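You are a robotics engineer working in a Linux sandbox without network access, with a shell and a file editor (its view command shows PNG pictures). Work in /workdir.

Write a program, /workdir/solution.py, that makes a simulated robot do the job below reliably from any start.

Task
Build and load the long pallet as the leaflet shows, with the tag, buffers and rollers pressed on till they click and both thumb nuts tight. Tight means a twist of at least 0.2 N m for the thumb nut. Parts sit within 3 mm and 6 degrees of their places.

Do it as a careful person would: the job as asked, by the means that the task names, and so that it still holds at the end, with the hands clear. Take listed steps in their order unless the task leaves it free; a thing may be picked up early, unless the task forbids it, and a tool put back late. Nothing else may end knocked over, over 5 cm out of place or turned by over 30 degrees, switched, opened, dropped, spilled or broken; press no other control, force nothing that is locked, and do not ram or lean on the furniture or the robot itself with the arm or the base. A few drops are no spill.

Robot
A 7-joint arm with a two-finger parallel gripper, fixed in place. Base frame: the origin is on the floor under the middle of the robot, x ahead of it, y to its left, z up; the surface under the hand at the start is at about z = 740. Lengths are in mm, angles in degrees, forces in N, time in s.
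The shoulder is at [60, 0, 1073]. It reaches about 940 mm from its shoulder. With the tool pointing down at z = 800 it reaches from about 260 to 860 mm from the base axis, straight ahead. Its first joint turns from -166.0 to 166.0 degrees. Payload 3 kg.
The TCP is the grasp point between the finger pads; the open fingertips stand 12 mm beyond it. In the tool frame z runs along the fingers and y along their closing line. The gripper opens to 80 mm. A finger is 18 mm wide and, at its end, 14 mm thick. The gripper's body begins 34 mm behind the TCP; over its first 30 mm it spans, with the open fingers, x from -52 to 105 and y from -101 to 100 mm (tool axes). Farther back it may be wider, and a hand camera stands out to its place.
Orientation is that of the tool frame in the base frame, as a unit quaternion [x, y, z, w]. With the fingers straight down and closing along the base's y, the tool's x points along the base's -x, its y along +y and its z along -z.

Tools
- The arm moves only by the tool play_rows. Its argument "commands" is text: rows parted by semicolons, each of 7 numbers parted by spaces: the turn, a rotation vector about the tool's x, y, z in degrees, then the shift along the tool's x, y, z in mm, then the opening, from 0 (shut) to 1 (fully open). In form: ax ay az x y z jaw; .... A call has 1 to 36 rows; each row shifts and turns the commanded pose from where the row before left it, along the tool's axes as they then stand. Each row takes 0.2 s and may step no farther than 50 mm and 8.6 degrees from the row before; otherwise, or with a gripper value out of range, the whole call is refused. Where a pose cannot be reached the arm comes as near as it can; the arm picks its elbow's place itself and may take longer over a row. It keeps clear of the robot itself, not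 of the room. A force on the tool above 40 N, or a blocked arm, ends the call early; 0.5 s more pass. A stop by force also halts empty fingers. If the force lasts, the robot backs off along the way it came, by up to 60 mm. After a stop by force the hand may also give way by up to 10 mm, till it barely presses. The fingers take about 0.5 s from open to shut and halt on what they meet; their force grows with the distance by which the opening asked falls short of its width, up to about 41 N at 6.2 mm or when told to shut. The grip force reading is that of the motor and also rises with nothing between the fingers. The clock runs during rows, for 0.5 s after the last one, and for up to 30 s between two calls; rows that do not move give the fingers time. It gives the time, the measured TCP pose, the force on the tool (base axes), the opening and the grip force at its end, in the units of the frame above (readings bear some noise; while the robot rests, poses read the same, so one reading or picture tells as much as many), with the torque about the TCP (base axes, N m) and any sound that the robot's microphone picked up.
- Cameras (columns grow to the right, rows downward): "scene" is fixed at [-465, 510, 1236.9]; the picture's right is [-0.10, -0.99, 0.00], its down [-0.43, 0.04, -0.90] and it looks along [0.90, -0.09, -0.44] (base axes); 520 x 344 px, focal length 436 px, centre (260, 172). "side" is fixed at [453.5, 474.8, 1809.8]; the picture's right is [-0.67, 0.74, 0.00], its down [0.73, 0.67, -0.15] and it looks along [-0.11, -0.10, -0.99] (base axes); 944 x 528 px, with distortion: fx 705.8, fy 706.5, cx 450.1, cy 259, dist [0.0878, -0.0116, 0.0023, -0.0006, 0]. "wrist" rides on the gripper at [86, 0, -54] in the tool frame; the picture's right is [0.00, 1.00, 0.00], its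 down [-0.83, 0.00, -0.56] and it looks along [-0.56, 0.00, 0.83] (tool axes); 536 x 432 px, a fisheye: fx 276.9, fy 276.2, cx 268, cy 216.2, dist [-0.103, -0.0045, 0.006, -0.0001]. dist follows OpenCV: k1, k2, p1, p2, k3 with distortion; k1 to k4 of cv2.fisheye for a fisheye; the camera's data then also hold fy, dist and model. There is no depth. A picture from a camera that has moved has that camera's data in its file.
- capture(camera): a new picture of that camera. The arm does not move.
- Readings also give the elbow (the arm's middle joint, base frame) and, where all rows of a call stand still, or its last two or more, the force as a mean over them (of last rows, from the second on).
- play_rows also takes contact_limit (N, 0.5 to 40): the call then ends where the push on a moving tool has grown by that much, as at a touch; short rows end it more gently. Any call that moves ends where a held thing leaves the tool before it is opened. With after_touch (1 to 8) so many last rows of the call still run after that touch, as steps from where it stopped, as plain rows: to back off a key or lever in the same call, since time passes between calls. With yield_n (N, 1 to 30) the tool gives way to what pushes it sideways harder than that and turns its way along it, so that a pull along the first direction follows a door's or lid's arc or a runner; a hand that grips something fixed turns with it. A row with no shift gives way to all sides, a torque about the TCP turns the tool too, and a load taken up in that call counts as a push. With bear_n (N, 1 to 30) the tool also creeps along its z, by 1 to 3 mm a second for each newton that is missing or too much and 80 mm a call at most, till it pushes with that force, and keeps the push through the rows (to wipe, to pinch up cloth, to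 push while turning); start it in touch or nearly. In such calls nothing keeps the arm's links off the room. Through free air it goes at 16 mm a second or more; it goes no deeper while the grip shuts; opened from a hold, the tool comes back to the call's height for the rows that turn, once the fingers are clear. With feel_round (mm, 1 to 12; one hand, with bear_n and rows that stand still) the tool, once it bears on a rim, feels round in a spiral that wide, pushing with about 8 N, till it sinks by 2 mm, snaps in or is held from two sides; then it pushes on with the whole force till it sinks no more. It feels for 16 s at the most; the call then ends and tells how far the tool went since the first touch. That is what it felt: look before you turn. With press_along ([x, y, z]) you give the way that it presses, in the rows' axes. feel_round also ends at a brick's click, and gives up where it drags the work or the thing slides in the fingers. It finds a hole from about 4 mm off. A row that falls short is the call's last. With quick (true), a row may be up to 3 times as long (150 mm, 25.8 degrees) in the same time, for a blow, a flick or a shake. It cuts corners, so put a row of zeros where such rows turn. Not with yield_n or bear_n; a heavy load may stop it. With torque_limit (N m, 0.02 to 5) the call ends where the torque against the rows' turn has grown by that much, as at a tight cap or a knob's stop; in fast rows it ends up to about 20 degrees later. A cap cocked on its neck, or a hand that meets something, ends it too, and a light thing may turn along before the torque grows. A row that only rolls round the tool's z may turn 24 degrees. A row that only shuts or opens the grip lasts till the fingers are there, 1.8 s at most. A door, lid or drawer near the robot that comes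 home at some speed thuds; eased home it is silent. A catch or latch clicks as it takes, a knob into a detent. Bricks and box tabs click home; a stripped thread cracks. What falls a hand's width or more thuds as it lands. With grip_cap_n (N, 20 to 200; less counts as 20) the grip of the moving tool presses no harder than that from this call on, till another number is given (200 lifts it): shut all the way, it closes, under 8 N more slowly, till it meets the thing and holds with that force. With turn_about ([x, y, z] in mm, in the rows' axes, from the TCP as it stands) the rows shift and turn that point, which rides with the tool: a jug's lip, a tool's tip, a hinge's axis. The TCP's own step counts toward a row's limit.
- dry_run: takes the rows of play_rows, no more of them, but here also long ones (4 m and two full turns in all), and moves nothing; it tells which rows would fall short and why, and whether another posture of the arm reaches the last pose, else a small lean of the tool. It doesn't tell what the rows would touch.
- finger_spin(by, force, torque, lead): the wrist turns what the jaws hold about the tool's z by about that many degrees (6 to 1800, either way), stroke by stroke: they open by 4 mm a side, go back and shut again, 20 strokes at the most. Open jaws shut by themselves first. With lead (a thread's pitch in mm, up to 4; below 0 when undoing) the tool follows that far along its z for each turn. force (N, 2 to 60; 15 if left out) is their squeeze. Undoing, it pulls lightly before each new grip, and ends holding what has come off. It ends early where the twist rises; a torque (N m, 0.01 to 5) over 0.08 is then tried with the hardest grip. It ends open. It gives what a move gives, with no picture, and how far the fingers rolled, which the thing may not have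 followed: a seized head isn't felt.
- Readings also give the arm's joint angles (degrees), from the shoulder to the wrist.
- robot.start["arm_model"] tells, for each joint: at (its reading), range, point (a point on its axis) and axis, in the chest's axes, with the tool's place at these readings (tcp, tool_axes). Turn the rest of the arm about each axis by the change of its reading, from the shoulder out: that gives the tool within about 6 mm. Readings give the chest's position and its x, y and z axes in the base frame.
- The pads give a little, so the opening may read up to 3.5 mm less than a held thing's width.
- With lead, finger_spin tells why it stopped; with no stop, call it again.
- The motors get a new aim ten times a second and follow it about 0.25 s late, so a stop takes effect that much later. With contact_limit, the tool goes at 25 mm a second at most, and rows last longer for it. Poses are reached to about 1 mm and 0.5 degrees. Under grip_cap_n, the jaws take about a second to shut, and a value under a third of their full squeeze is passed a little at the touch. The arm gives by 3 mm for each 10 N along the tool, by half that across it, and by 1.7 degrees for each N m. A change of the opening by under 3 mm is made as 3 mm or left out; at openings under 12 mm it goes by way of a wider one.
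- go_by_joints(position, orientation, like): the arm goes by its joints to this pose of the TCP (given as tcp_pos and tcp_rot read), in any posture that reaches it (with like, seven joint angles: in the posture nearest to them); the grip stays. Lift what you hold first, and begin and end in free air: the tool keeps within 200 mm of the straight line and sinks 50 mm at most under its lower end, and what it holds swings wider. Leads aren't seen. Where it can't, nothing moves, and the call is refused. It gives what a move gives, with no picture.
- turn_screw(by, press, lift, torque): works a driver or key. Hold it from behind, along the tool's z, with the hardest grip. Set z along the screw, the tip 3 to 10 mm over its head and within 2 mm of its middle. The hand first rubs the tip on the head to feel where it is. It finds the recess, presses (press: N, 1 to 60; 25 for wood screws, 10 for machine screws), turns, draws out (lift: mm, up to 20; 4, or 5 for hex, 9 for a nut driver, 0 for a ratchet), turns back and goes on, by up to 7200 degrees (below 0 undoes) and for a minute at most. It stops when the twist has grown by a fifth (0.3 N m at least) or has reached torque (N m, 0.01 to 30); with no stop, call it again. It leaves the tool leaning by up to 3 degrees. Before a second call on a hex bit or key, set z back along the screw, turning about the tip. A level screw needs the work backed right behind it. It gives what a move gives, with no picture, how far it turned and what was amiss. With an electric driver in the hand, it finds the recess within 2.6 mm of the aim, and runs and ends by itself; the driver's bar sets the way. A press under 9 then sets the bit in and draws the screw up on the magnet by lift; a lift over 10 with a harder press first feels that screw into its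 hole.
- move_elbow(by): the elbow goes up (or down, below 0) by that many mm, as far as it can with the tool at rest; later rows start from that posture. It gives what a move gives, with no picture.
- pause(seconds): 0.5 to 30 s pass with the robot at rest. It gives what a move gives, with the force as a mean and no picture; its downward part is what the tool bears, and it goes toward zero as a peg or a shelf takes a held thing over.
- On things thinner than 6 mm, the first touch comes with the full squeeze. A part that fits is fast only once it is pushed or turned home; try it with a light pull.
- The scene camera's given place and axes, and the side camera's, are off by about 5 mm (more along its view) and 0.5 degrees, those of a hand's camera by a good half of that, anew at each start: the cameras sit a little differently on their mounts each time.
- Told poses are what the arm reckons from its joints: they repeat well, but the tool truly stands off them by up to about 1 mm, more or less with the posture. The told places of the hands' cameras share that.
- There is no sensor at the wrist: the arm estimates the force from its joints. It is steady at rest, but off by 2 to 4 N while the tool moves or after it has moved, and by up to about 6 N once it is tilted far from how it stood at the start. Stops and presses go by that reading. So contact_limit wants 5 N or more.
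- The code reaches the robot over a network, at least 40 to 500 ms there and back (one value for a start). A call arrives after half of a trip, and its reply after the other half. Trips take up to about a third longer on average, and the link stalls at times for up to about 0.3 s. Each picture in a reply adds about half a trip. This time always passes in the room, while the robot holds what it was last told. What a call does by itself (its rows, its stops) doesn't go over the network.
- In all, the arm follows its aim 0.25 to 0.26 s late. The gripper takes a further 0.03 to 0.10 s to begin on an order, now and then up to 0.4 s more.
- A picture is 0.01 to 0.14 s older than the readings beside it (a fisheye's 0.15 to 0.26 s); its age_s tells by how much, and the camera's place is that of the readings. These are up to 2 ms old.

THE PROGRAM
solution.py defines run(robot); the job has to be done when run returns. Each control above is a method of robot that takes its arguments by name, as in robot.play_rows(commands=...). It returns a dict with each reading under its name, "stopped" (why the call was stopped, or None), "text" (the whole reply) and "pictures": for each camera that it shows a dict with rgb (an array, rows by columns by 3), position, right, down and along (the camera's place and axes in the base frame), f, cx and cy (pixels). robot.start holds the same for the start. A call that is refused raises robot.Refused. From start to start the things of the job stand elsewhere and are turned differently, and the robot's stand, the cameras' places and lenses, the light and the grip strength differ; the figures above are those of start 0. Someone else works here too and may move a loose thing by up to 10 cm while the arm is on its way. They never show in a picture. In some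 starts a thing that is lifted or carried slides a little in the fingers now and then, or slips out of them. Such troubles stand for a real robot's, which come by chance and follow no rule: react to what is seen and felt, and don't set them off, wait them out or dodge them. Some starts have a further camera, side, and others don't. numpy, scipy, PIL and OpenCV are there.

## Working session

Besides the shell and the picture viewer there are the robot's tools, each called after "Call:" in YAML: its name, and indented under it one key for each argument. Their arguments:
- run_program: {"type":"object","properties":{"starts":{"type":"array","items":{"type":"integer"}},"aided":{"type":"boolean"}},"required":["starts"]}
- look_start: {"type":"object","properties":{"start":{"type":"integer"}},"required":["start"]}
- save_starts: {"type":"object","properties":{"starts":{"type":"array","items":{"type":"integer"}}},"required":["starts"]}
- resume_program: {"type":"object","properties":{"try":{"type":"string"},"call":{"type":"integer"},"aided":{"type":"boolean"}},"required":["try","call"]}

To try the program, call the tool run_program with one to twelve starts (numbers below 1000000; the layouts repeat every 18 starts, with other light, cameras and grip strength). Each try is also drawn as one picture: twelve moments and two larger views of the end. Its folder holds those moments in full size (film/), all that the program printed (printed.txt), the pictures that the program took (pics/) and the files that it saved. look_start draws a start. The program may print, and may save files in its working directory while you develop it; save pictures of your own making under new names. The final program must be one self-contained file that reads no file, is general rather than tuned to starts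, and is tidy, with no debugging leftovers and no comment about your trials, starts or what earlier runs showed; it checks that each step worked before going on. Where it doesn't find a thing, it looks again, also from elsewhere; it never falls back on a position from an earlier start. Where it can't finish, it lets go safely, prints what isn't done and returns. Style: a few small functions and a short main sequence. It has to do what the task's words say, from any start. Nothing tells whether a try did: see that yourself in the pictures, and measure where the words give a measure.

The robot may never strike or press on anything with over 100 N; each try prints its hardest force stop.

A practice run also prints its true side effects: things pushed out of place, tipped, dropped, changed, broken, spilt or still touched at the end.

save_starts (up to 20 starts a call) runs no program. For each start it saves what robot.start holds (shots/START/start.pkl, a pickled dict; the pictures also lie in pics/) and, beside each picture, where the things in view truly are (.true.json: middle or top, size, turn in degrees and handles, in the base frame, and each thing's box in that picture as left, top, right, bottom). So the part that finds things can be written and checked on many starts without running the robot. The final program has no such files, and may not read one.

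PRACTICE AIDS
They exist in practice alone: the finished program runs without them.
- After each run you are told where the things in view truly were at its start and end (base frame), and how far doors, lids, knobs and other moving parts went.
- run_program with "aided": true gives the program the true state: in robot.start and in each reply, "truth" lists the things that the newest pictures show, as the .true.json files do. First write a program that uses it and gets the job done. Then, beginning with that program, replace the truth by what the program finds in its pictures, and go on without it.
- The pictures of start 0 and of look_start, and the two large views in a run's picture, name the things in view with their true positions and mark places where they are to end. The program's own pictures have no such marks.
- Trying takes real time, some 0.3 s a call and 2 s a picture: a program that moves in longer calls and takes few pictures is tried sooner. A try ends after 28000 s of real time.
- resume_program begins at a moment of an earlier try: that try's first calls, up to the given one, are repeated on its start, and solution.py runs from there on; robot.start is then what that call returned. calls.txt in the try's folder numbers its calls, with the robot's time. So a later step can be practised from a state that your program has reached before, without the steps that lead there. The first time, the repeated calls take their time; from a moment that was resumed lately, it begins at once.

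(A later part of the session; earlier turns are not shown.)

```bash
cd /workdir && cat src/55_bench.py src/57_lost.py
```

```text
# ---------------------------------------------------------------- what lies on the bench

@dataclass(eq=False)
class Part:
    kind: Kind
    pose: np.ndarray
    in_stand: bool = False
    seat: tuple = None  # its place on the pallet, once it sits there
    views: tuple = ()
    quality: float = 0.5  # how well it fitted the views in which it was found
    fallen: bool = False  # it may lie anyhow, not just flat on the ground
    tight: bool = False

    def outline(self):
        return self.kind.shape.plus(self.kind.stand) if self.in_stand else self.kind.shape

    def middle(self):
        return at(self.pose, self.kind.shape.middle())

    def tilt(self):
        angle = angle_between(self.pose[:3, 2], UP)
        return min(angle, 180 - angle) if self.kind.flips else angle

    def overlaps(self, other):
        sizes = [min(p.kind.shape.size()[:2]) for p in (self, other)]
        return norm(self.middle() - other.middle()) < max(sum(sizes) / 2.5, 12)

    def within(self, other):
        """Whether much of it lies where the other part is."""
        core = 0.7 * at(self.pose, self.kind.shape.edges[:, :3]) + 0.3 * self.middle()
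        return other.outline().contains(at(inv(other.pose), core)).mean() > 0.4

    def loosen(self, pose):
        self.pose, self.seat, self.fallen = pose, None, True

    def turned_over(self):
        return replace(self, pose=self.pose @ frame(self.kind.waist * UP) @ self.kind.shape.flip())

    def edges_in(self, view):
        return len(self.kind.shape.seen_edges(at(inv(self.pose), view.eye[:3, 3])))

    def patterned(self, view):
        """Above 0 if the view shows a pattern on its top, below 0 if it shows the top to be blank."""
        length, width, height = self.kind.shape.size()
        patch = grid(np.linspace(-0.3, 0.3, 21) * length, np.linspace(-0.3, 0.3, 21) * width, [height])[:, :, 0]
        rgb, shown = view.onto(at(self.pose, patch))
        facing = np.cos(np.radians(angle_between(self.pose[:3, 2], view.eye[:3, 3] - at(self.pose, patch[10, 10]))))
        return max(facing - 0.3, 0) * (np.log(rgb[shown].sum(1) + 30).std() - 0.07) if shown.mean() > 0.5 else 0

    def oriented(self, views, believed):
        """The part, or the same turned over: as the pattern on its top shows or else as it was believed to point."""
        def evidence(part):
            return self.kind.pattern * sum(map(part.patterned, views)) + 0.005 * part.pose[:3, 2] @ believed
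        return max([self, self.turned_over()], key=evidence) if self.kind.even else self


def resting(shape, turn):
    """The pose of the shape turned so, with its middle over the origin and its lowest point at z = 0."""
    T = frame(turn=turn)
    return shifted(T, -np.r_[at(T, shape.middle())[:2], at(T, shape.corners())[:, 2].min()])


def ground(points, grow=0.0):
    """The height of the table, the board or the plate under points given in the pallet's frame."""
    on_board = (np.abs(points[..., :2] - BOARD_MIDDLE) < np.divide(BOARD_SIZE, 2) + grow).all(-1)
    on_plate = (np.abs(points[..., :2]) < np.divide(PLATE_SIZE, 2) + grow).all(-1)
    return np.where(on_plate, 0.0, np.where(on_board, BOARD_TOP, TABLE_TOP))


def fill(image, points, value):
    """Paints the convex hull of points given as (row, column)."""
    cv2.fillConvexPoly(image, cv2.convexHull(np.round(points[:, 1::-1] * 16).astype(np.int32)), value, shift=4)
    return image


def blob(size):
    return cv2.getStructuringElement(cv2.MORPH_ELLIPSE, (size, size))


class Terrain:
    """How high everything stands: a map with millimetre cells, in the pallet's frame."""
    CORNER, SIZE = np.array([-800, -450]), (1600, 900)

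    def __init__(self, pallet, things):
        self.pallet, self.to_map = pallet, frame((*-self.CORNER, 0)) @ inv(pallet)
        heights = np.full(self.SIZE, TABLE_TOP, np.float32)
        solids = [at(self.to_map @ pose, corners) for shape, pose in things for _, _, corners in shape.solids]
        for corners in sorted(solids, key=lambda c: c[:, 2].max()):
            fill(heights, corners, corners[:, 2].max())
        self.near, self.wide = cv2.dilate(heights, blob(3)), cv2.dilate(heights, blob(11))
        self.clear = cv2.distanceTransform((np.abs(heights - BOARD_TOP) < 1).astype(np.uint8), cv2.DIST_L2, 3)

    def under(self, heights, points):
        """The map's values at points given in its own frame."""
        i, j = (np.clip(np.rint(points[..., k]).astype(int), 0, self.SIZE[k] - 1) for k in (0, 1))
        return heights[i, j]

    def room(self, heights, poses, points):
        """For each pose, how far the lowest of the points that ride on it stays over the map."""
        placed = (at(self.to_map @ pose, points) for pose in poses)
        return np.array([(p[:, 2] - self.under(heights, p)).min() for p in placed])


def likeness(tints, tint):
    """How far colours speak for this tint rather than for the board's or the table's, from 0 to 1."""
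    def near(t):
        hue = 0.028 + 0.2 * np.hypot(t[0], t[1])
        return np.exp(-0.5 * (((tints - t) / (hue, hue, 0.4)) ** 2).sum(-1))
    own = near(tint)
    return own / (own + 0.02 + sum(near(t) for t in (BOARD_TINT, TABLE_TINT) if t != tint))


def is_table(tints):
    return norm(tints[..., :2] - TABLE_TINT[:2], axis=-1) < 0.08


def footprint(shape, T, cell):
    """A filter that takes the mean under the shape less most of the mean just round it."""
    half = int(norm(shape.size()) / 2 / cell) + 5
    inside = fill(np.zeros((2 * half + 1,) * 2, np.uint8), at(T, shape.corners()) / cell + half, 1)
    ring = cv2.dilate(inside, np.ones((9, 9))) - cv2.dilate(inside, np.ones((3, 3)))
    return (inside / inside.sum() - 0.7 * ring / ring.sum()).astype(np.float32)


def peaks(score, least, count):
    found = np.argwhere((score >= cv2.dilate(score, np.ones((11, 11)))) & (score > least))
    return sorted(map(tuple, found), key=lambda i: -score[i])[:count]


def showing(views, part):
    """The two nearest views that show the part."""
    shown = [v for v in views if v.shows(at(inv(v.eye), [part.middle()]))[0]]
    return sorted(shown, key=lambda v: norm(v.eye[:3, 3] - part.middle()))[:2]


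class Mosaic:
    """The bench's colours from above, in the pallet's frame, put together from several views."""
    CELL = 2.0

    def __init__(self, bench, views):
        eyes = at(inv(bench.pallet), [v.eye[:3, 3] for v in views])
        low, high = (eyes - 1.3 * eyes[:, 2:] - 60).min(0), (eyes + 1.3 * eyes[:, 2:] + 60).max(0)
        across, along = np.arange(low[0], high[0], self.CELL), np.arange(max(low[1], -300), high[1], self.CELL)
        self.points = grid(across, along, [0])[:, :, 0]
        self.points[..., 2] = np.maximum(ground(self.points), BOARD_TOP) + 10
        self.eyes = eyes
        total, weights = 0, 0
        for view, eye in zip(views, eyes):
            rgb, shown = view.onto(at(bench.pallet, self.points))
            weight = shown * (200 / norm(self.points - eye, axis=2)) ** 8
            total, weights = total + weight[..., None] * rgb, weights + weight
        self.shown = weights > 0
        self.tints = bench.tints(total / (weights[..., None] + 1e-12))

    def spots(self, i, j):
        """Where a part that shows in this cell may lie: on the board or the plate, or lower down on the table."""
        point = self.points[i, j]
        sight = point - min(self.eyes, key=lambda eye: norm(eye - point))
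        lower = point + sight * (TABLE_TOP - BOARD_TOP) / sight[2]
        inner = np.divide(BOARD_SIZE, 2) - 3
        upper = np.clip(point[:2], BOARD_MIDDLE - inner, BOARD_MIDDLE + inner)
        return [upper] * int(norm(upper - point[:2]) < 12) + [lower[:2]] * int(ground(lower) == TABLE_TOP)

    def likeness(self, tint):
        return (likeness(self.tints, tint) * self.shown).astype(np.float32)


class Bench:
    """What is known of the pallet, the parts and the things round them."""

    def __init__(self, pallet, views, close=()):
        self.pallet = pallet
        self.parts = []
        self.stands = []  # (shape, pose) of the holders that have been emptied
        self.doubted = []  # what looked like a part and was none
        self.searched = []  # spots that have been looked at in vain
        self.dragged = []  # from where and which way parts have been dragged
        self.missed = []  # holds with which the fingers failed to take a part
        front = at(pallet, grid(np.arange(-150, 151, 10), np.arange(-130, -85, 10), [BOARD_TOP])[:, :, 0])
        self.white = np.median(np.vstack([rgb[shown] for rgb, shown in (v.onto(front) for v in views)]), 0)
        mosaic = Mosaic(self, views)
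        table = (is_table(mosaic.tints) & mosaic.shown).astype(np.float32)
        self.table_edge = mosaic.points[0, np.argmax(table.sum(0) > 0.4 * mosaic.shown.sum(0) + 1), 1]
        self.heaps = self.find_heaps(mosaic, table), pallet
        self.fixtures = [(BOARD, pallet), self.find_leaflet(views), self.heaps]
        self.take_stock(views)
        self.first_views, self.first_parts = [*views, *close], [replace(part) for part in self.parts]

    def tints(self, rgb):
        f = np.log((rgb + 8) / (self.white + 8))
        return np.stack([f[..., 0] - f[..., 1], f[..., 2] - f[..., 1], f[..., 1]], -1)

    def things(self, without=None):
        return [(PALLET, self.pallet)] + [(p.outline(), p.pose) for p in self.parts if p is not without]

    def terrain(self, without=None):
        return Terrain(self.pallet, self.things(without) + self.fixtures + self.stands)

    def relocate(self, views):
        """Follows the pallet, with what sits on it, in case it has been pushed."""
        seated = [p for p in self.parts if p.seat]
        covers = [(p.kind.shape, p.pose) for p in seated]
        pallet, _ = max((fit(views, PALLET, self.pallet @ frame((x, y, 0)), (8, 8, 0.01, 0.01, 0.01, 3),
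                             (12, 9, 6, 4, 3, 2, 1.5), covers) for x, y in [(0, 0), *disc(20, n=6)]), key=second)
        if PALLET.apart(pallet, self.pallet) > 1.5:
            for part in seated:
                part.pose = pallet @ inv(self.pallet) @ part.pose
            self.pallet = pallet

    def find_leaflet(self, views):
        """The leaflet behind the board, as a staircase of boxes."""
        width, height = LEAFLET_SIZE
        along, up = np.linspace(-0.5, 0.5, 11) * (width - 12), range(15, 100, 20)
        inner = [(x, 3, 0) for x in along] + [(x, y, 0) for x in along[[0, -1]] for y in up]
        outer = [(x, -3, 0) for x in along] + [(x, y, 0) for x in (-width / 2 - 6, width / 2 + 6) for y in up]
        lean = frame(turn=(90 - LEAFLET_LEAN, 0, 0))

        def best(places):
            feet = [self.pallet @ frame((x, y, TABLE_TOP), (0, 0, yaw)) for x, y, yaw in places]
            points, score = np.array([at(foot @ lean, inner + outer) for foot in feet]), 0
            for rgb, shown in (view.onto(points) for view in views):
                table = (is_table(self.tints(rgb)) - 0.5) * shown
                score = score + table[:, len(inner):].sum(1) - table[:, :len(inner)].sum(1)
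            return places[score.argmax()], feet[score.argmax()]

        place, _ = best(grid(np.arange(-250, 251, 14), np.arange(105, 200, 6), np.arange(-9, 10, 3)).reshape(-1, 3))
        _, foot = best(place + grid(np.arange(-12, 13, 4), np.arange(-6, 7, 2), np.arange(-3, 4)).reshape(-1, 3))
        stairs = Shape(1000)
        for y, z in at(lean, [(0, s, 0) for s in range(10, height + 10, 10)])[:, 1:]:
            stairs.prism(rect(width + 8, 260 - 2 * y, 0, 125), 0, z)
        return stairs, foot

    def find_heaps(self, mosaic, table):
        """Big things on the table beside the board."""
        x, y = mosaic.points[..., 0], mosaic.points[..., 1]
        beside = (np.abs(x) > BOARD_SIZE[0] / 2 + 5) & (y > self.table_edge + 20) & mosaic.shown
        other = (beside & (cv2.blur(table, (5, 5)) < 0.3)).astype(np.uint8)
        big = cv2.morphologyEx(other, cv2.MORPH_OPEN, blob(33))
        inward = cv2.distanceTransform(big, cv2.DIST_L2, 3)[::5, ::5] * mosaic.CELL
        heaps = Shape(1000)
        for (x, y, _), depth in zip(mosaic.points[::5, ::5][inward > 0], inward[inward > 0]):
            heaps.prism(rect(10, 10, x, y), TABLE_TOP, TABLE_TOP + min(15 + depth, 55))
        return heaps

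    def lower_heaps(self, point):
        """Takes the heaps round the point to be a little lower: their heights are cautious guesses."""
        heaps, pose = self.heaps
        for _, _, corners in heaps.solids:
            if norm((at(pose, corners.mean(0)) - point)[:2]) < 45:
                corners[:, 2] = np.maximum(corners[:, 2] - 10, TABLE_TOP)

    def colouring(self, part, view):
        """How far the view has the part's colour within its outline, and how far just round it."""
        corners = [view.pixels(at(inv(view.eye) @ part.pose, c))[:, ::-1] for _, _, c in part.outline().solids]
        inside = np.zeros(view.rgb.shape[:2], np.uint8)
        for c in corners:
            fill(inside, c, 1)
        ring = cv2.dilate(inside, np.ones((11, 11))) - cv2.dilate(inside, np.ones((5, 5)))
        return [likeness(self.tints(view.rgb[zone > 0]), part.kind.tint).sum() / max(zone.sum(), 1)
                for zone in (inside, ring)]

    def settled(self, part):
        """The pose near the part's own in which it comes to rest on the ground."""
        pose, slopes = inv(self.pallet) @ part.pose, grid(*[np.arange(-12, 13) / 12] * 2).reshape(-1, 2)
        for steepest in (0.3, 0.04):
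            middle, points = at(pose, part.kind.shape.middle()), at(pose, part.kind.shape.edges[:, :3])
            points = points[points[:, 2] < points[:, 2].min() + 14][::2]
            rises = (ground(points) - points[:, 2] - steepest * slopes @ (points - middle)[:, :2].T).max(1)
            best = np.argmin(rises + 0.3 * steepest * norm(slopes, axis=1))
            turn = np.degrees(steepest * np.cross(np.r_[slopes[best], 0], UP))
            pose = frame(middle + rises[best] * UP, turn) @ frame(-middle) @ pose
        return self.pallet @ pose

    def footing(self, kind, pose):
        """1 for a part above the ground or in its own hole, and less the deeper it would be sunk into the ground."""
        points = at(inv(self.pallet) @ pose, kind.shape.corners())
        floors = [z for *spot, z in kind.seats if z < 0 and norm(points.mean(0)[:2] - spot) < 6]
        depth = (min(floors, default=ground(points, -3)) - points[:, 2]).max()
        return np.exp(-(max(depth - 1, 0) / 4) ** 2)

    def rated(self, part, quality, views):
        """The quality of the part's edges in these views, lessened where its colour doesn't suit, and the part."""
        within, around = np.transpose([self.colouring(part, view) for view in views])
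        return quality * np.mean(np.minimum(1, 1.6 * within) * (1 - 0.8 * around)), part

    def refine(self, part, views):
        """How well the part fits the views as it rests on the ground, and the part as fitted."""
        for reaches in ((7, 5, 3), (2, 1.5)):
< truncated lines 291-306 >
...   for shift in shifts:
            part = best[1]
            for k, (x, y) in enumerate(disc(2 * shift, n=6)):
                pose = frame(part.middle() + (x, y, 0), (0, 0, 4 * (k % 3 - 1))) @ frame(-part.middle()) @ part.pose
                best = max(best, self.refine(replace(part, pose=pose), views), key=first)
        return best

    def lying(self, kind, spot, yaw, turn):
        """Parts of that kind that rest on the side given by the turn, at a spot in the pallet's frame."""
        foot = self.pallet @ frame((*spot[:2], ground(spot)), (0, 0, yaw))
        one_sided = not kind.even and 0 < norm(turn) < 180
        return [Part(kind, foot @ spin(back) @ resting(kind.shape, turn)) for back in (0, 180)[:1 + one_sided]]

    def guesses(self, kind, mosaic, free):
        """Parts of this kind, lying in any way, where the colours speak for one."""
        like = mosaic.likeness(kind.tint)
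        for turn in ((0, 0, 0), *kind.rests):
            in_stand = kind.stand is not None and not any(turn)
            shape = kind.stand if in_stand else kind.shape
            yaws = [0] if kind.is_round and turn[1] % 180 == 0 else range(0, 180, 10)
            filters = [footprint(shape, spin(yaw) @ resting(kind.shape, turn), mosaic.CELL) for yaw in yaws]
            scores = np.array([cv2.filter2D(like, -1, f) for f in filters])
            for i, j in peaks(scores.max(0) * free, 0.25, len(kind.seats) + 4):
                for spot in mosaic.spots(i, j):
                    for part in self.lying(kind, spot, yaws[scores[:, i, j].argmax()], turn):
                        yield replace(part, in_stand=in_stand)

    def lacks(self, kind):
        return sum(p.kind is kind for p in self.parts) < len(kind.seats)

    def lacking(self):
        return list(filter(self.lacks, STEPS))

    def seated(self, seat):
        return next((p for p in self.parts if p.seat == seat), None)

    def strays(self):
        """The parts that have fallen on the plate."""
        return [p for p in self.parts if p.fallen and ground(at(inv(self.pallet), p.middle())) == 0]

    def free_seat(self, kind):
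        return min(kind.seats, key=lambda seat: self.seated(seat) is not None)

    def doubts(self, part):
        """How often such a part has been looked for there in vain, with a failed grip counting half."""
        def count(parts):
            return sum(p.kind is part.kind and p.overlaps(part) for p in parts)
        return count(self.doubted) + count(hold.part for hold in self.missed) / 2 + self.may_be_label(part)

    def may_be_label(self, part):
        """Whether it is a pale part just where the board's label would pass for one."""
        spot = at(inv(self.pallet), part.middle())[:2]
        return part.kind in (ROLLER, DOWEL) and all(2 * np.abs(spot - LABEL_MIDDLE) < LABEL_SIZE)

    def misses(self, tool):
        """How often the fingers have failed in about that pose."""
        poses = [hold.tool() for hold in self.missed]
        return sum(norm((tool - T)[:3, 3]) < 6 and abs(tool[:3, 1] @ T[:3, 1]) > 0.94 for T in poses)

    def candidates(self, views):
        """What may be one of the parts that are lacking, the likeliest first."""
        mosaic, terrain, found = Mosaic(self, views), Terrain(self.pallet, self.things() + self.fixtures), []
        tops = terrain.under(terrain.near, mosaic.points[..., :2] - terrain.CORNER)
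        x, y = mosaic.points[..., 0], mosaic.points[..., 1]
        free = (tops < ground(mosaic.points) + 8) & (y > self.table_edge + 5) & (np.abs(x) < 580)
        for kind in self.lacking():
            for guess in self.guesses(kind, mosaic, free):
                nearest = showing(views, guess)
                if nearest:
                    quality, part = self.refine(guess, nearest)
                    quality, part = self.polish(part, nearest, [5]) if 0.15 < quality < 0.55 else (quality, part)
                    found.append(replace(part, quality=quality))
        found = [part for part in found if part.quality * 0.8 ** self.doubts(part) > 0.28]
        return sorted(found, key=lambda p: -p.quality * (1.4 if p.tilt() < 25 else 1) * 0.6 ** self.doubts(p))

    def review(self, views):
        """Forgets the loose parts that aren't where they were, or that are in doubt."""
        for part in [p for p in self.parts if p.seat is None and showing(views, p)]:
            self.parts.remove(part)
            quality, found = self.refine(part, showing(views, part))
            if quality > 0.7 * part.quality and not part.fallen and self.doubts(part) < 1:
                self.parts.append(found)

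    def review_seats(self, views):
        """Forgets the flag and the dowels if they have been knocked out, as far as nothing covers their seats."""
        for part in [p for p in self.parts if p.seat and p.kind.stand]:
            terrain, covers = self.terrain(without=part), self.things(without=part)
            _, quality = fit(views, part.kind.shape, part.pose, (0.5, 0.5, 0.7, 1, 1, 0.5), (3, 2, 1.5), covers)
            if 0 < quality < 0.25 and terrain.under(terrain.wide, part.seat[:2] - terrain.CORNER) < 10:
                self.parts.remove(part)

    def take_stock(self, views):
        """Finds the parts that are lacking by their colours and outlines."""
        for part in self.candidates(views):
            if self.lacks(part.kind) and not any(part.overlaps(p) or part.within(p) for p in self.parts):
                quality, part = self.polish(part, part.views)
                self.parts.append(replace(part, quality=quality))

    def examine(self, part, view):
        """The part as a close view shows it, or None if it isn't there."""
        if part.fallen:
            pose, quality = fit([view], part.kind.shape, part.pose, (2, 2, 0.3, 1, 1, 3), covers=self.things())
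            return replace(part, pose=pose).oriented([view], pose[:3, 2]) if quality > 0.5 * part.quality else None
        (quality, found), others = self.polish(part, [view]), []
        if part.kind is NUT:
            quality, found = max((quality, found), self.polish(found.turned_over(), [view]),
                                 key=lambda pair: pair[0] * pair[1].edges_in(view) ** 0.4)
        if quality < 0.6 and part.kind.rests and not part.in_stand:
            spot = at(inv(self.pallet), found.middle())
            rough = [self.refine(p, [view]) for turn in ((0, 0, 0), *part.kind.rests)
                     for yaw in range(0, 180, 30) for p in self.lying(part.kind, spot, yaw, turn)]
            others += [self.polish(p, [view]) for _, p in sorted(rough, key=first)[-3:]]
        if (quality < 0.6 or part.kind.is_long()) and not part.in_stand:
            others += [self.aslant(p, view, part.views) for p in (found, part)]
        quality, found = max([(1.15 * quality, found), *others], key=first)
        return found.oriented([view], part.pose[:3, 2]) if quality > 0.3 else None

    def astray(self, part, views):
        """How the views show the part to sit, if that is clearly not as it should. Else None."""
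        shape, covers, long = part.kind.shape, self.things(without=part), part.kind.is_long()
        _, proper = fit(views, shape, part.pose, (0.3, 0.3, 0.7, 1, 1, 0.5), (3, 2, 1.5), covers, self.pallet)
        rises = np.arange(0, part.kind.mouth - at(inv(self.pallet), part.pose[:3, 3])[2] + 3, 4)
        pose, quality = max((fit(views, shape, shifted(part.pose, rise * UP), (1, 1, 3, 10, 10, 2), (7, 5, 3, 2, 1.5),
                                 covers, self.pallet, hops=10 * long) for rise in rises), key=second)
        if proper < 0.2 or (quality > (1.1 if long else 1.25) * proper and shape.apart(pose, part.pose) > 3):
            return Part(part.kind, pose, quality=quality, fallen=True)
        return None


# ---------------------------------------------------------------- finding a part that fell or was moved

def novelty(view, earlier, pallet, soft):
    """How much each pixel differs from an earlier view from the same place: up to 1, or to `soft` in smooth areas."""
    points = at(pallet, grid(np.arange(-500, 501, 25), np.arange(-250, 151, 25), [-10]).reshape(-1, 3))
    points = points[view.shows(at(inv(view.eye), points))]
    warp, _ = cv2.estimateAffine2D(*(v.pixels(at(inv(v.eye), points)) for v in (earlier, view)))
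    old = np.log(cv2.warpAffine(earlier.rgb, warp, view.rgb.shape[1::-1], borderMode=cv2.BORDER_REPLICATE) + 8)
    new = np.log(view.rgb + 8)
    new -= np.median((new - old)[50:380, 80:450], (0, 1))
    change = np.maximum(new - cv2.dilate(old, None), cv2.erode(old, None) - new).max(2)
    crisp_old, crisp_new = (np.abs((image - cv2.GaussianBlur(image, (0, 0), 2)).mean(2)) for image in (old, new))
    crisp = cv2.dilate(crisp_new - cv2.dilate(crisp_old, None), blob(7))
    return np.clip((change - 0.03) / 0.2, 0, 1) * np.interp(crisp, (0.01, 0.05), (soft, 1))


def silhouettes(view, parts, margin):
    """The pixels that the parts take up, with a margin in mm."""
    mask = np.zeros(view.rgb.shape[:2], np.uint8)
    for part in parts:
        points = at(inv(view.eye) @ part.pose, part.outline().edges[:, :3])
        fill(mask, view.pixels(points[:, None] + np.c_[disc(2 * margin, n=8), np.zeros(8)]).reshape(-1, 2)[:, ::-1], 1)
    return mask > 0


class Changes:
    """Where the bench looks other than at first, as a part of that kind would make it, and no known part does."""

    def __init__(self, bench, views, kind):
        self.bench, self.views, self.kind, self.terrain, self.maps = bench, views, kind, bench.terrain(), []
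        for view, earlier in zip(views, bench.first_views):
            known = silhouettes(view, bench.first_parts, 7) | silhouettes(view, bench.parts, 3)
            if np.hypot(*kind.tint[:2]) > 0.3:
                like = likeness(bench.tints(view.rgb), kind.tint)
                layers = like * np.maximum(novelty(view, earlier, bench.pallet, 1), known), np.ones_like(like)
            else:
                layers = novelty(view, earlier, bench.pallet, 1 if kind.is_long() else 0.5) * ~known, 1.0 - known
            self.maps.append((255 * np.dstack(layers)).astype(np.uint8))

    def amount(self, points):
        """How far the views agree that something new is at each of a sheet of points in the pallet's frame."""
        total = 0
        for view, layers in zip(self.views, self.maps):
            q = at(inv(view.eye) @ self.bench.pallet, points)
            px = view.pixels(q).astype(np.float32)
            total = total + cv2.remap(layers, px, None, cv2.INTER_LINEAR) * (view.shows(q)[..., None] / 255)
        return total[..., 0] / (total[..., 1] + 0.7)

    def tops(self, points):
        return self.terrain.under(self.terrain.near, points[..., :2] - Terrain.CORNER)

    def spots(self):
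        """Where the part may lie, in the pallet's frame, the likeliest first."""
        points = grid(np.arange(-560.0, 560, 2), np.arange(self.bench.table_edge, 200, 2), [0])[:, :, 0]
        points[..., 2] = self.tops(points) + min(self.kind.shape.size()) / 2
        score = cv2.GaussianBlur(self.amount(points), (0, 0), np.median(self.kind.shape.size()) / 6)
        found = [(score[i] * 0.6 ** sum(norm(points[i] - spot) < 20 for spot in self.bench.searched), points[i])
                 for i in peaks(score, 0.1, 12)]
        return [spot for _, spot in sorted(found, key=first, reverse=True)[:4]]

    def poses(self, spot, count=24):
        """Poses near the spot in which the part fills what has changed, each found by a random climb."""
        shape = self.kind.shape
        reach = norm(shape.size()) / 2
        cell = max(1.5, reach / 25)
        across = np.arange(-1.6 * reach - 8, 1.6 * reach + 8, cell)
        points = grid(spot[0] + across, spot[1] + across, np.arange(TABLE_TOP - 3, 55, cell))
        amounts = self.amount(points.reshape(len(across), -1, 3)).reshape(points.shape[:3])
        amounts[points[..., 2] < self.tops(points) - 1] = -0.3
        skin = random.choice(shape.skin(3), 120) - shape.middle()

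        def best(turns, places):
            p = skin @ turns.swapaxes(-1, -2) + places[..., None, :]
            cells = np.rint((p - points[0, 0, 0]) / cell).astype(int).clip(0, np.array(amounts.shape) - 1)
            afloat = np.maximum((p[..., 2] - self.tops(p)).min(-1) - 2, 0)
            k = (amounts[tuple(np.moveaxis(cells, -1, 0))].mean(-1) - afloat / 30).argmax(1)
            return turns[range(count), k], places[range(count), k]

        def turned(vectors):
            return Rotation.from_rotvec(vectors.reshape(-1, 3), degrees=True).as_matrix().reshape(*vectors.shape, 3)

        rests = random.choice([(0, 0, 0)] * 3 + [SIDE, END, OVER], (count, 1))
        rests = rests + random.normal(0, 1, (count, 150, 3)) * random.choice([2, 25], (count, 1, 1))
        offsets = random.normal(0, reach / 4, (count, 150, 3)) * (1, 1, 0.6)
        turns, places = best(turned(random.uniform(0, 360, (count, 150, 1)) * UP) @ turned(rests), spot + offsets)
        for size in np.geomspace(1, 0.15, 10):
            jolts = size * random.normal(0, 1, (2, count, 30, 3)) * (np.arange(30) > 0)[:, None]
            turns, places = best(turned(jolts[0] * 150 / reach) @ turns[:, None], jolts[1] * 3 + places[:, None])
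        poses = np.tile(np.eye(4), (count, 1, 1))
        poses[:, :3, :3], poses[:, :3, 3] = turns, places - turns @ shape.middle()
        return self.bench.pallet @ poses

    def identify(self, spot, close):
        """The part as it lies at the spot by the close views of it. Its quality tells how well they bear that out."""
        shape, covers = self.kind.shape, self.bench.things()
        middle, size, fits = frame(shape.middle()), shape.size(), []
        poses = np.vstack([self.poses(spot) for _ in range(3)])
        for _ in range(4):
            fits += [fit(close, shape, pose, (4, 4, 4, 15, 15, 15), (10, 7, 5, 3, 2), covers) for pose in poses]
            fits = sorted(fits, key=lambda pair: pair[1] * self.bench.footing(self.kind, pair[0]))[-5:]
            poses = [pose @ middle @ frame(random.normal(0, 1 + size / 12), random.normal(0, 300 / size.max(), 3))
                     @ inv(middle) @ turn for pose, _ in fits for turn in [np.eye(4), shape.flip()] * 2]
        fits = [fit(close, shape, pose @ turn, (2, 2, 2, 8, 8, 8), covers=covers)
                for pose, _ in fits for turn in (np.eye(4), shape.flip())]
        parts = [Part(self.kind, pose, views=tuple(close), quality=quality, fallen=True) for pose, quality in fits]
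        return max(parts, key=self.trust).oriented(close, UP)

    def trust(self, part):
        """How far the part is borne out by its edges, by its colour and by what else is known."""
        if any(map(part.within, self.bench.parts)):
            return 0.0
        colour = np.mean([self.bench.colouring(part, view)[0] for view in part.views])
        footing = self.bench.footing(part.kind, part.pose)
        return part.quality * min(1, 2.5 * colour) * footing * 0.8 ** self.bench.doubts(part)
```

```bash
cd /workdir && cat src/60_plan.py
```

```text
# ---------------------------------------------------------------- planning how to take and set a part

PLAYS, PLAY_COSTS = np.array([14, 8, 4.5]), (0, 1, 3)  # how much wider than the part the fingers come down
TIP_HEIGHTS = (1, 2.5, 6, 9.5, 14, 19.5)  # of the fingertips over the lowest point of a part
RELEASE = 5.0  # how far they open to let go
LEANS = np.array([hand_pose((0, 0, 0), 0, lean) for lean in range(-50, 51, 5)])  # with which a part may be set down
HAND_FEET = np.array([at(T, HAND)[:, 2].min() for T in LEANS])


@dataclass(eq=False)
class Hold:
    """A way to hold a part."""
    part: Part
    held: np.ndarray  # the part's pose in the tool's frame
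    width: float
    cost: float
    sense: int = 1  # -1 where the fingers press outward
    grazes: bool = False  # the fingertips come so low that they have to feel for the ground
    opening: float = 80.0

    def tool(self, pose=None):
        """The tool's pose that has the part at this pose, or where it lies."""
        return (self.part.pose if pose is None else pose) @ inv(self.held)


@lru_cache(None)
def finger_skin(opening):
    return finger_shape(opening).skin(5)


def pose_costs(poses, opening, terrain, finger_terrain):
    """How awkward each tool pose is; infinite where the arm doesn't reach it or the hand would touch something."""
    spare, turn = slack(poses), YAW_PLAY - np.abs(wound(poses))
    cost = np.maximum(25 - spare, 0) / 8 + np.maximum(40 - turn, 0) / 20 + (lean_of(poses) / 20) ** 2
    cost[(spare < 7) | (turn < 5) | (norm(wrist_from_shoulder(poses)[:, :2], axis=1) < 260)] = np.inf
    fingers = finger_skin(round(opening))
    for heights, points, least, easy in ((finger_terrain.near, fingers, 0.5, 0), (terrain.wide, HAND, 3, 15),
                                         (finger_terrain.wide, fingers, -99, 0)):
        able = np.isfinite(cost)
        room = terrain.room(heights, poses[able], points)
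        cost[able] += np.where(room < least, np.inf, np.clip(easy - room, 0, 12) / 6)
    return cost


def grip_frames(part, for_seat):
    """Poses fixed in the part whose y is a line that the fingers may close on, and the height of its waist in each."""
    kind, level = part.kind, (part.turned_over() if part.kind.flips and part.pose[2, 2] < 0 else part).pose
    if kind.is_round:
        level = level @ spin(bearing(level[2, :2]))
    frames = [(level @ spin(azimuth), kind.waist) for azimuth in range(0, 360, 15 if kind.is_round else 90)]
    ends = [level @ spin(azimuth) @ frame(kind.shape.middle(), END) for azimuth in range(0, 360, 90)]
    end = max(ends, key=lambda pose: pose[2, 2])
    return frames if for_seat or kind.is_long() else frames + [(end, 0), (end @ spin(180), 0)]


def grasp_for(core, pitch, floors):
    """The tool's pose on the middle of some lines of points in a part, but with the fingertips over the floors.

    Also tells how many points of a line then lie between the pads.
    """
    grasp = frame(core.mean((0, 1)), (0, pitch, 0)) @ DOWN
    for up, height in floors * 2:
        grasp[:3, 3] += up * max(0, height - (at(grasp, [(-9, 0, FINGERTIP), (9, 0, FINGERTIP)]) @ up).min())
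    x, _, z = at(inv(grasp), core).T
    return grasp, np.sum((np.abs(x) < 9) & (-7 < z) & (z < FINGERTIP - 0.3), axis=0).max()


def holds(part, for_seat):
    """All ways to hold the part, to fit it or just to set it down."""
    kind = part.kind
    for pose, waist in grip_frames(part, for_seat):
        corners, up = at(inv(pose) @ part.pose, kind.shape.corners()), pose[2, :3] * (1, 0, 1)
        (length, width, _), foot, top = np.ptp(corners, axis=0).round(), corners[:, 2].min(), corners[:, 2].max()
        if width > 50 or norm(up) < 0.92:
            continue
        up, upright = up / norm(up), bearing(up[[2, 0]])
        span = 8 * int((length / 72 if for_seat else length / 16 - 1.5) * kind.is_long())
        for pitch, offset in product(np.arange(-60, 61, 5) + 5 * round(upright / 5), range(-span, span + 1, 8)):
            if for_seat and abs(pitch) > kind.most_lean():
                continue
            lines = offset + np.array([-1.5, 1.5]) * (not kind.is_round)
            core, last = grid(lines, [0], np.arange(foot + waist + 0.5, top))[:, 0], None
            floor = (UP, foot + (kind.tip if for_seat else 2.5))
            if abs(pitch) > 110:
                floor = (np.sign(np.sin(np.radians(pitch))) * np.eye(3)[0], 2.5 - length / 2)
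            for height in TIP_HEIGHTS[int(np.ptp(corners @ up) > 12):]:
                floors = [(up, (corners @ up).min() + height)] + [floor] * int(for_seat or not 75 < abs(pitch) <= 110)
                grasp, bite = grasp_for(core, pitch, floors)
                if bite >= 5 and not np.array_equal(grasp, last):
                    cost = max(10 - bite, 0) / 2 + abs(offset) / 12 + max(18 - length, 0) / 4 * (not kind.is_round)
                    yield Hold(part, inv(pose @ grasp) @ part.pose, width, cost, grazes=height < 2)
                last = grasp


def nest_holds(block):
    """Ways to hold a block from within its nest, for where there is no room or reach to grip it across."""
    for yaw, lean in product((90, -90), range(-45, 46, 5)):
        grasp = hand_pose((0, 0, 0), yaw, lean)
        tips = at(grasp, [(-9, 0, FINGERTIP), (9, 0, FINGERTIP)])
        lowest = tips[:, 2].min()
        grasp[:3, 3] = 0, -tips[tips[:, 2] < lowest + 4, 1].mean(), NEST_FLOOR + 1.5 - lowest
        yield Hold(block, inv(grasp), 61, 0, sense=-1, grazes=True)


def pickable(ways, now, terrain, finger_terrain):
    """Those of the holds that the hand can take, with what that costs."""
    found = []
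    for width, sense in {(hold.width, hold.sense) for hold in ways}:
        alike = [hold for hold in ways if (hold.width, hold.sense) == (width, sense)]
        poses, openings = np.array([hold.tool() for hold in alike]), width + sense * PLAYS
        costs = np.array([pose_costs(poses, opening, terrain, finger_terrain) for opening in openings]).T + PLAY_COSTS
        found += [replace(hold, cost=hold.cost + c.min() + turn / 120, opening=openings[c.argmin()])
                  for hold, c, turn in zip(alike, costs, np.abs(wound(poses) - wound(now)))]
    return [hold for hold in found if hold.cost < np.inf]


def seat_poses(hold, seat, terrain):
    """The tool poses that have the held part on that seat, and their costs."""
    poses = np.array([hold.tool(terrain.pallet @ frame(seat) @ turn) for turn in hold.part.kind.turns()])
    lean = lean_of(poses)
    return poses, np.where(lean < hold.part.kind.most_lean() + 12, (lean / 15) ** 2, np.inf)


def rest_costs(hold):
    """For each of the LEANS, how bad it is to set the held part down so. Upright is best and upside down worst."""
    kind, up = hold.part.kind, (LEANS @ hold.held)[:, 2, :3]
    sideways = norm(up[:, :2], axis=1) if kind.is_round else np.abs(up[:, :2]).max(1)
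    askew = np.degrees(np.arccos(np.maximum(np.abs(up[:, 2]), sideways).clip(max=1)))
    side = np.where(sideways > np.abs(up[:, 2]), 1, 2 * (up[:, 2] < 0) * (not kind.flips))
    if kind.stand:
        costs = np.where(askew < np.choose(side, (5, 28, 0)), askew / 2, np.inf)
    else:
        costs = np.where(askew < 28, askew / 2 + 40 * side, np.inf)
    foot = (up @ kind.shape.corners().T).min(1) + (LEANS @ hold.held)[:, 2, 3]
    return np.where(HAND_FEET > foot + 3, costs + (lean_of(LEANS) / 20) ** 2, np.inf)


def spare_poses(hold, terrain):
    """Tool poses that set the held part on a free spot, and their costs."""
    shape, costs = hold.part.kind.shape, rest_costs(hold)
    spots = grid(np.arange(-320, 321, 20), np.arange(-150, 31, 15), [BOARD_TOP]).reshape(-1, 3)
    spots = spots[norm((at(terrain.pallet, spots) - SHOULDER)[:, :2], axis=1) < 770]
    all_poses, all_costs = np.zeros((0, 4, 4)), np.zeros(0)
    for k, yaw in product(np.argsort(costs)[:3], range(0, 360, 30)):
        if costs[k] < np.inf:
            tool = spin(yaw) @ LEANS[k]
            points = at(tool @ hold.held, np.vstack([shape.edges[::5, :3], shape.corners()]))
            tool[:3, 3] = -np.r_[at(tool @ hold.held, shape.middle())[:2], points[:, 2].min()]
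            clear = terrain.under(terrain.clear, spots[:, None, :2] + points[:, :2] + tool[:2, 3] - terrain.CORNER)
            clear = clear.min(1)
            poses = terrain.pallet @ np.array([shifted(tool, spot) for spot in spots[clear > 8]]).reshape(-1, 4, 4)
            way = norm(poses[:, :3, 3] - hold.part.middle(), axis=1)
            all_poses = np.vstack([all_poses, poses])
            all_costs = np.r_[all_costs, costs[k] + np.maximum(30 - clear[clear > 8], 0) / 5 + way / 100]
    best = np.argsort(all_costs)[:400]
    return all_poses[best], all_costs[best]


def goals(hold, seat, now, terrain):
    """Costs and tool poses for putting the held part on the seat or, with no seat, on a free spot; the best first."""
    poses, costs = seat_poses(hold, seat, terrain) if seat else spare_poses(hold, terrain)
    costs = costs + pose_costs(poses, hold.width + RELEASE, terrain, terrain) + np.abs(wound(poses) - wound(now)) / 120
    return [(costs[k], poses[k]) for k in np.argsort(costs) if costs[k] < np.inf]


def ranked_holds(bench, part, seat, now):
    """The holds that the hand can take, each with the least that a plan with it costs; the best first."""
    ways = list(holds(part, seat is not None))
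    if part.kind is BLOCK and seat is None and part.tilt() < 25:
        ways += nest_holds(part)
    ways = [replace(hold, cost=hold.cost + 2 * bench.misses(hold.tool())) for hold in ways]
    ways = pickable(ways, now, bench.terrain(), bench.terrain(without=part))
    bounds = [(hold.cost + (0 if seat else rest_costs(hold).min()), hold) for hold in ways]
    return sorted((pair for pair in bounds if pair[0] < np.inf), key=first)


def plans(bench, part, seat, now):
    """A few good ways to bring the part to the seat or to a free spot, as (cost, hold, goal of the tool)."""
    around, found = bench.terrain(without=part), []
    for bound, hold in ranked_holds(bench, part, seat, now):
        if len(found) > 5 and (seat is None or bound > min(map(first, found))):
            break
        found += [(hold.cost + cost, hold, goal) for cost, goal in goals(hold, seat, hold.tool(), around)[:1]]
    return found


def spare_goal(bench, hold, seat, now):
    """The tool's pose for setting the held part down, if it can be, where it is easy to take for the seat."""
    kind, options, found = hold.part.kind, [], False
    for cost, goal in goals(hold, None, now, bench.terrain()):
        differs = len(options) < 16 and all(kind.shape.apart(goal, other) > 25 for _, other in options)
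        if differs or (kind.stand and not found):
            part = replace(hold.part, pose=goal @ hold.held)
            part.pose = bench.settled(part)
            onward = [c for c, _, _ in plans(bench, part, seat, goal)]
            found = found or bool(onward)
            onward = onward or [c + 50 + 5 * random.random() for c, _ in ranked_holds(bench, part, None, goal)[:1]]
            options.append((cost + min(onward, default=200), goal))
    return min(options, key=first, default=(0, None))[1]


def touches(part, points, way):
    """Where the shut fingertips may go to move the part that way: on its top, or behind it.

    Gives what that costs, the place and the height over it from which they come down.
    """
    top = points[points[:, 2] > points[:, 2].max() - 1].mean(0)
    lane = points[np.abs((points - part.middle()) @ np.cross(way, UP)) < 14]
    behind = part.middle() + (((lane - part.middle()) @ way).min() - 16) * way
    behind[2] = max(lane[:, 2].max() - 8, lane[:, 2].min() + 2)
    return [(15, top + ahead * way, 10) for ahead in (-4, 0, 5)] + [(0, behind, 16)]


def drags(bench, part, now):
    """Ways to move the part aside with the shut fingers, as (cost, the tool's pose to come down from, shift)."""
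    terrain, around, points = bench.terrain(), bench.terrain(without=part), at(part.pose, part.kind.shape.skin(3))
    for way in np.c_[disc(2, n=12), np.zeros(12)]:
        steps = np.outer(range(0, 37, 6), way)
        moved = replace(part, pose=shifted(part.pose, steps[-1]))
        onward = min(map(first, ranked_holds(bench, moved, None, now)), default=100 + 25 * way @ part.pose[:3, 2])
        blocked = around.room(around.near, map(frame, steps[1:]), points).min() < -2
        tried = sum(norm(spot - part.middle()) < 12 and np.allclose(shift, steps[-1]) for spot, shift in bench.dragged)
        for cost, place, height in touches(part, points, way):
            poses = np.array([hand_pose(place + FINGERTIP * UP, *a) for a in product(range(0, 360, 30), (0, 15))])
            costs = np.max([pose_costs(shifted(poses, step), 0, terrain, around) for step in steps], axis=0)
            cost += costs.min() + onward + 60 * blocked + 45 * tried
            yield cost, shifted(poses[costs.argmin()], height * UP), steps[-1]
```

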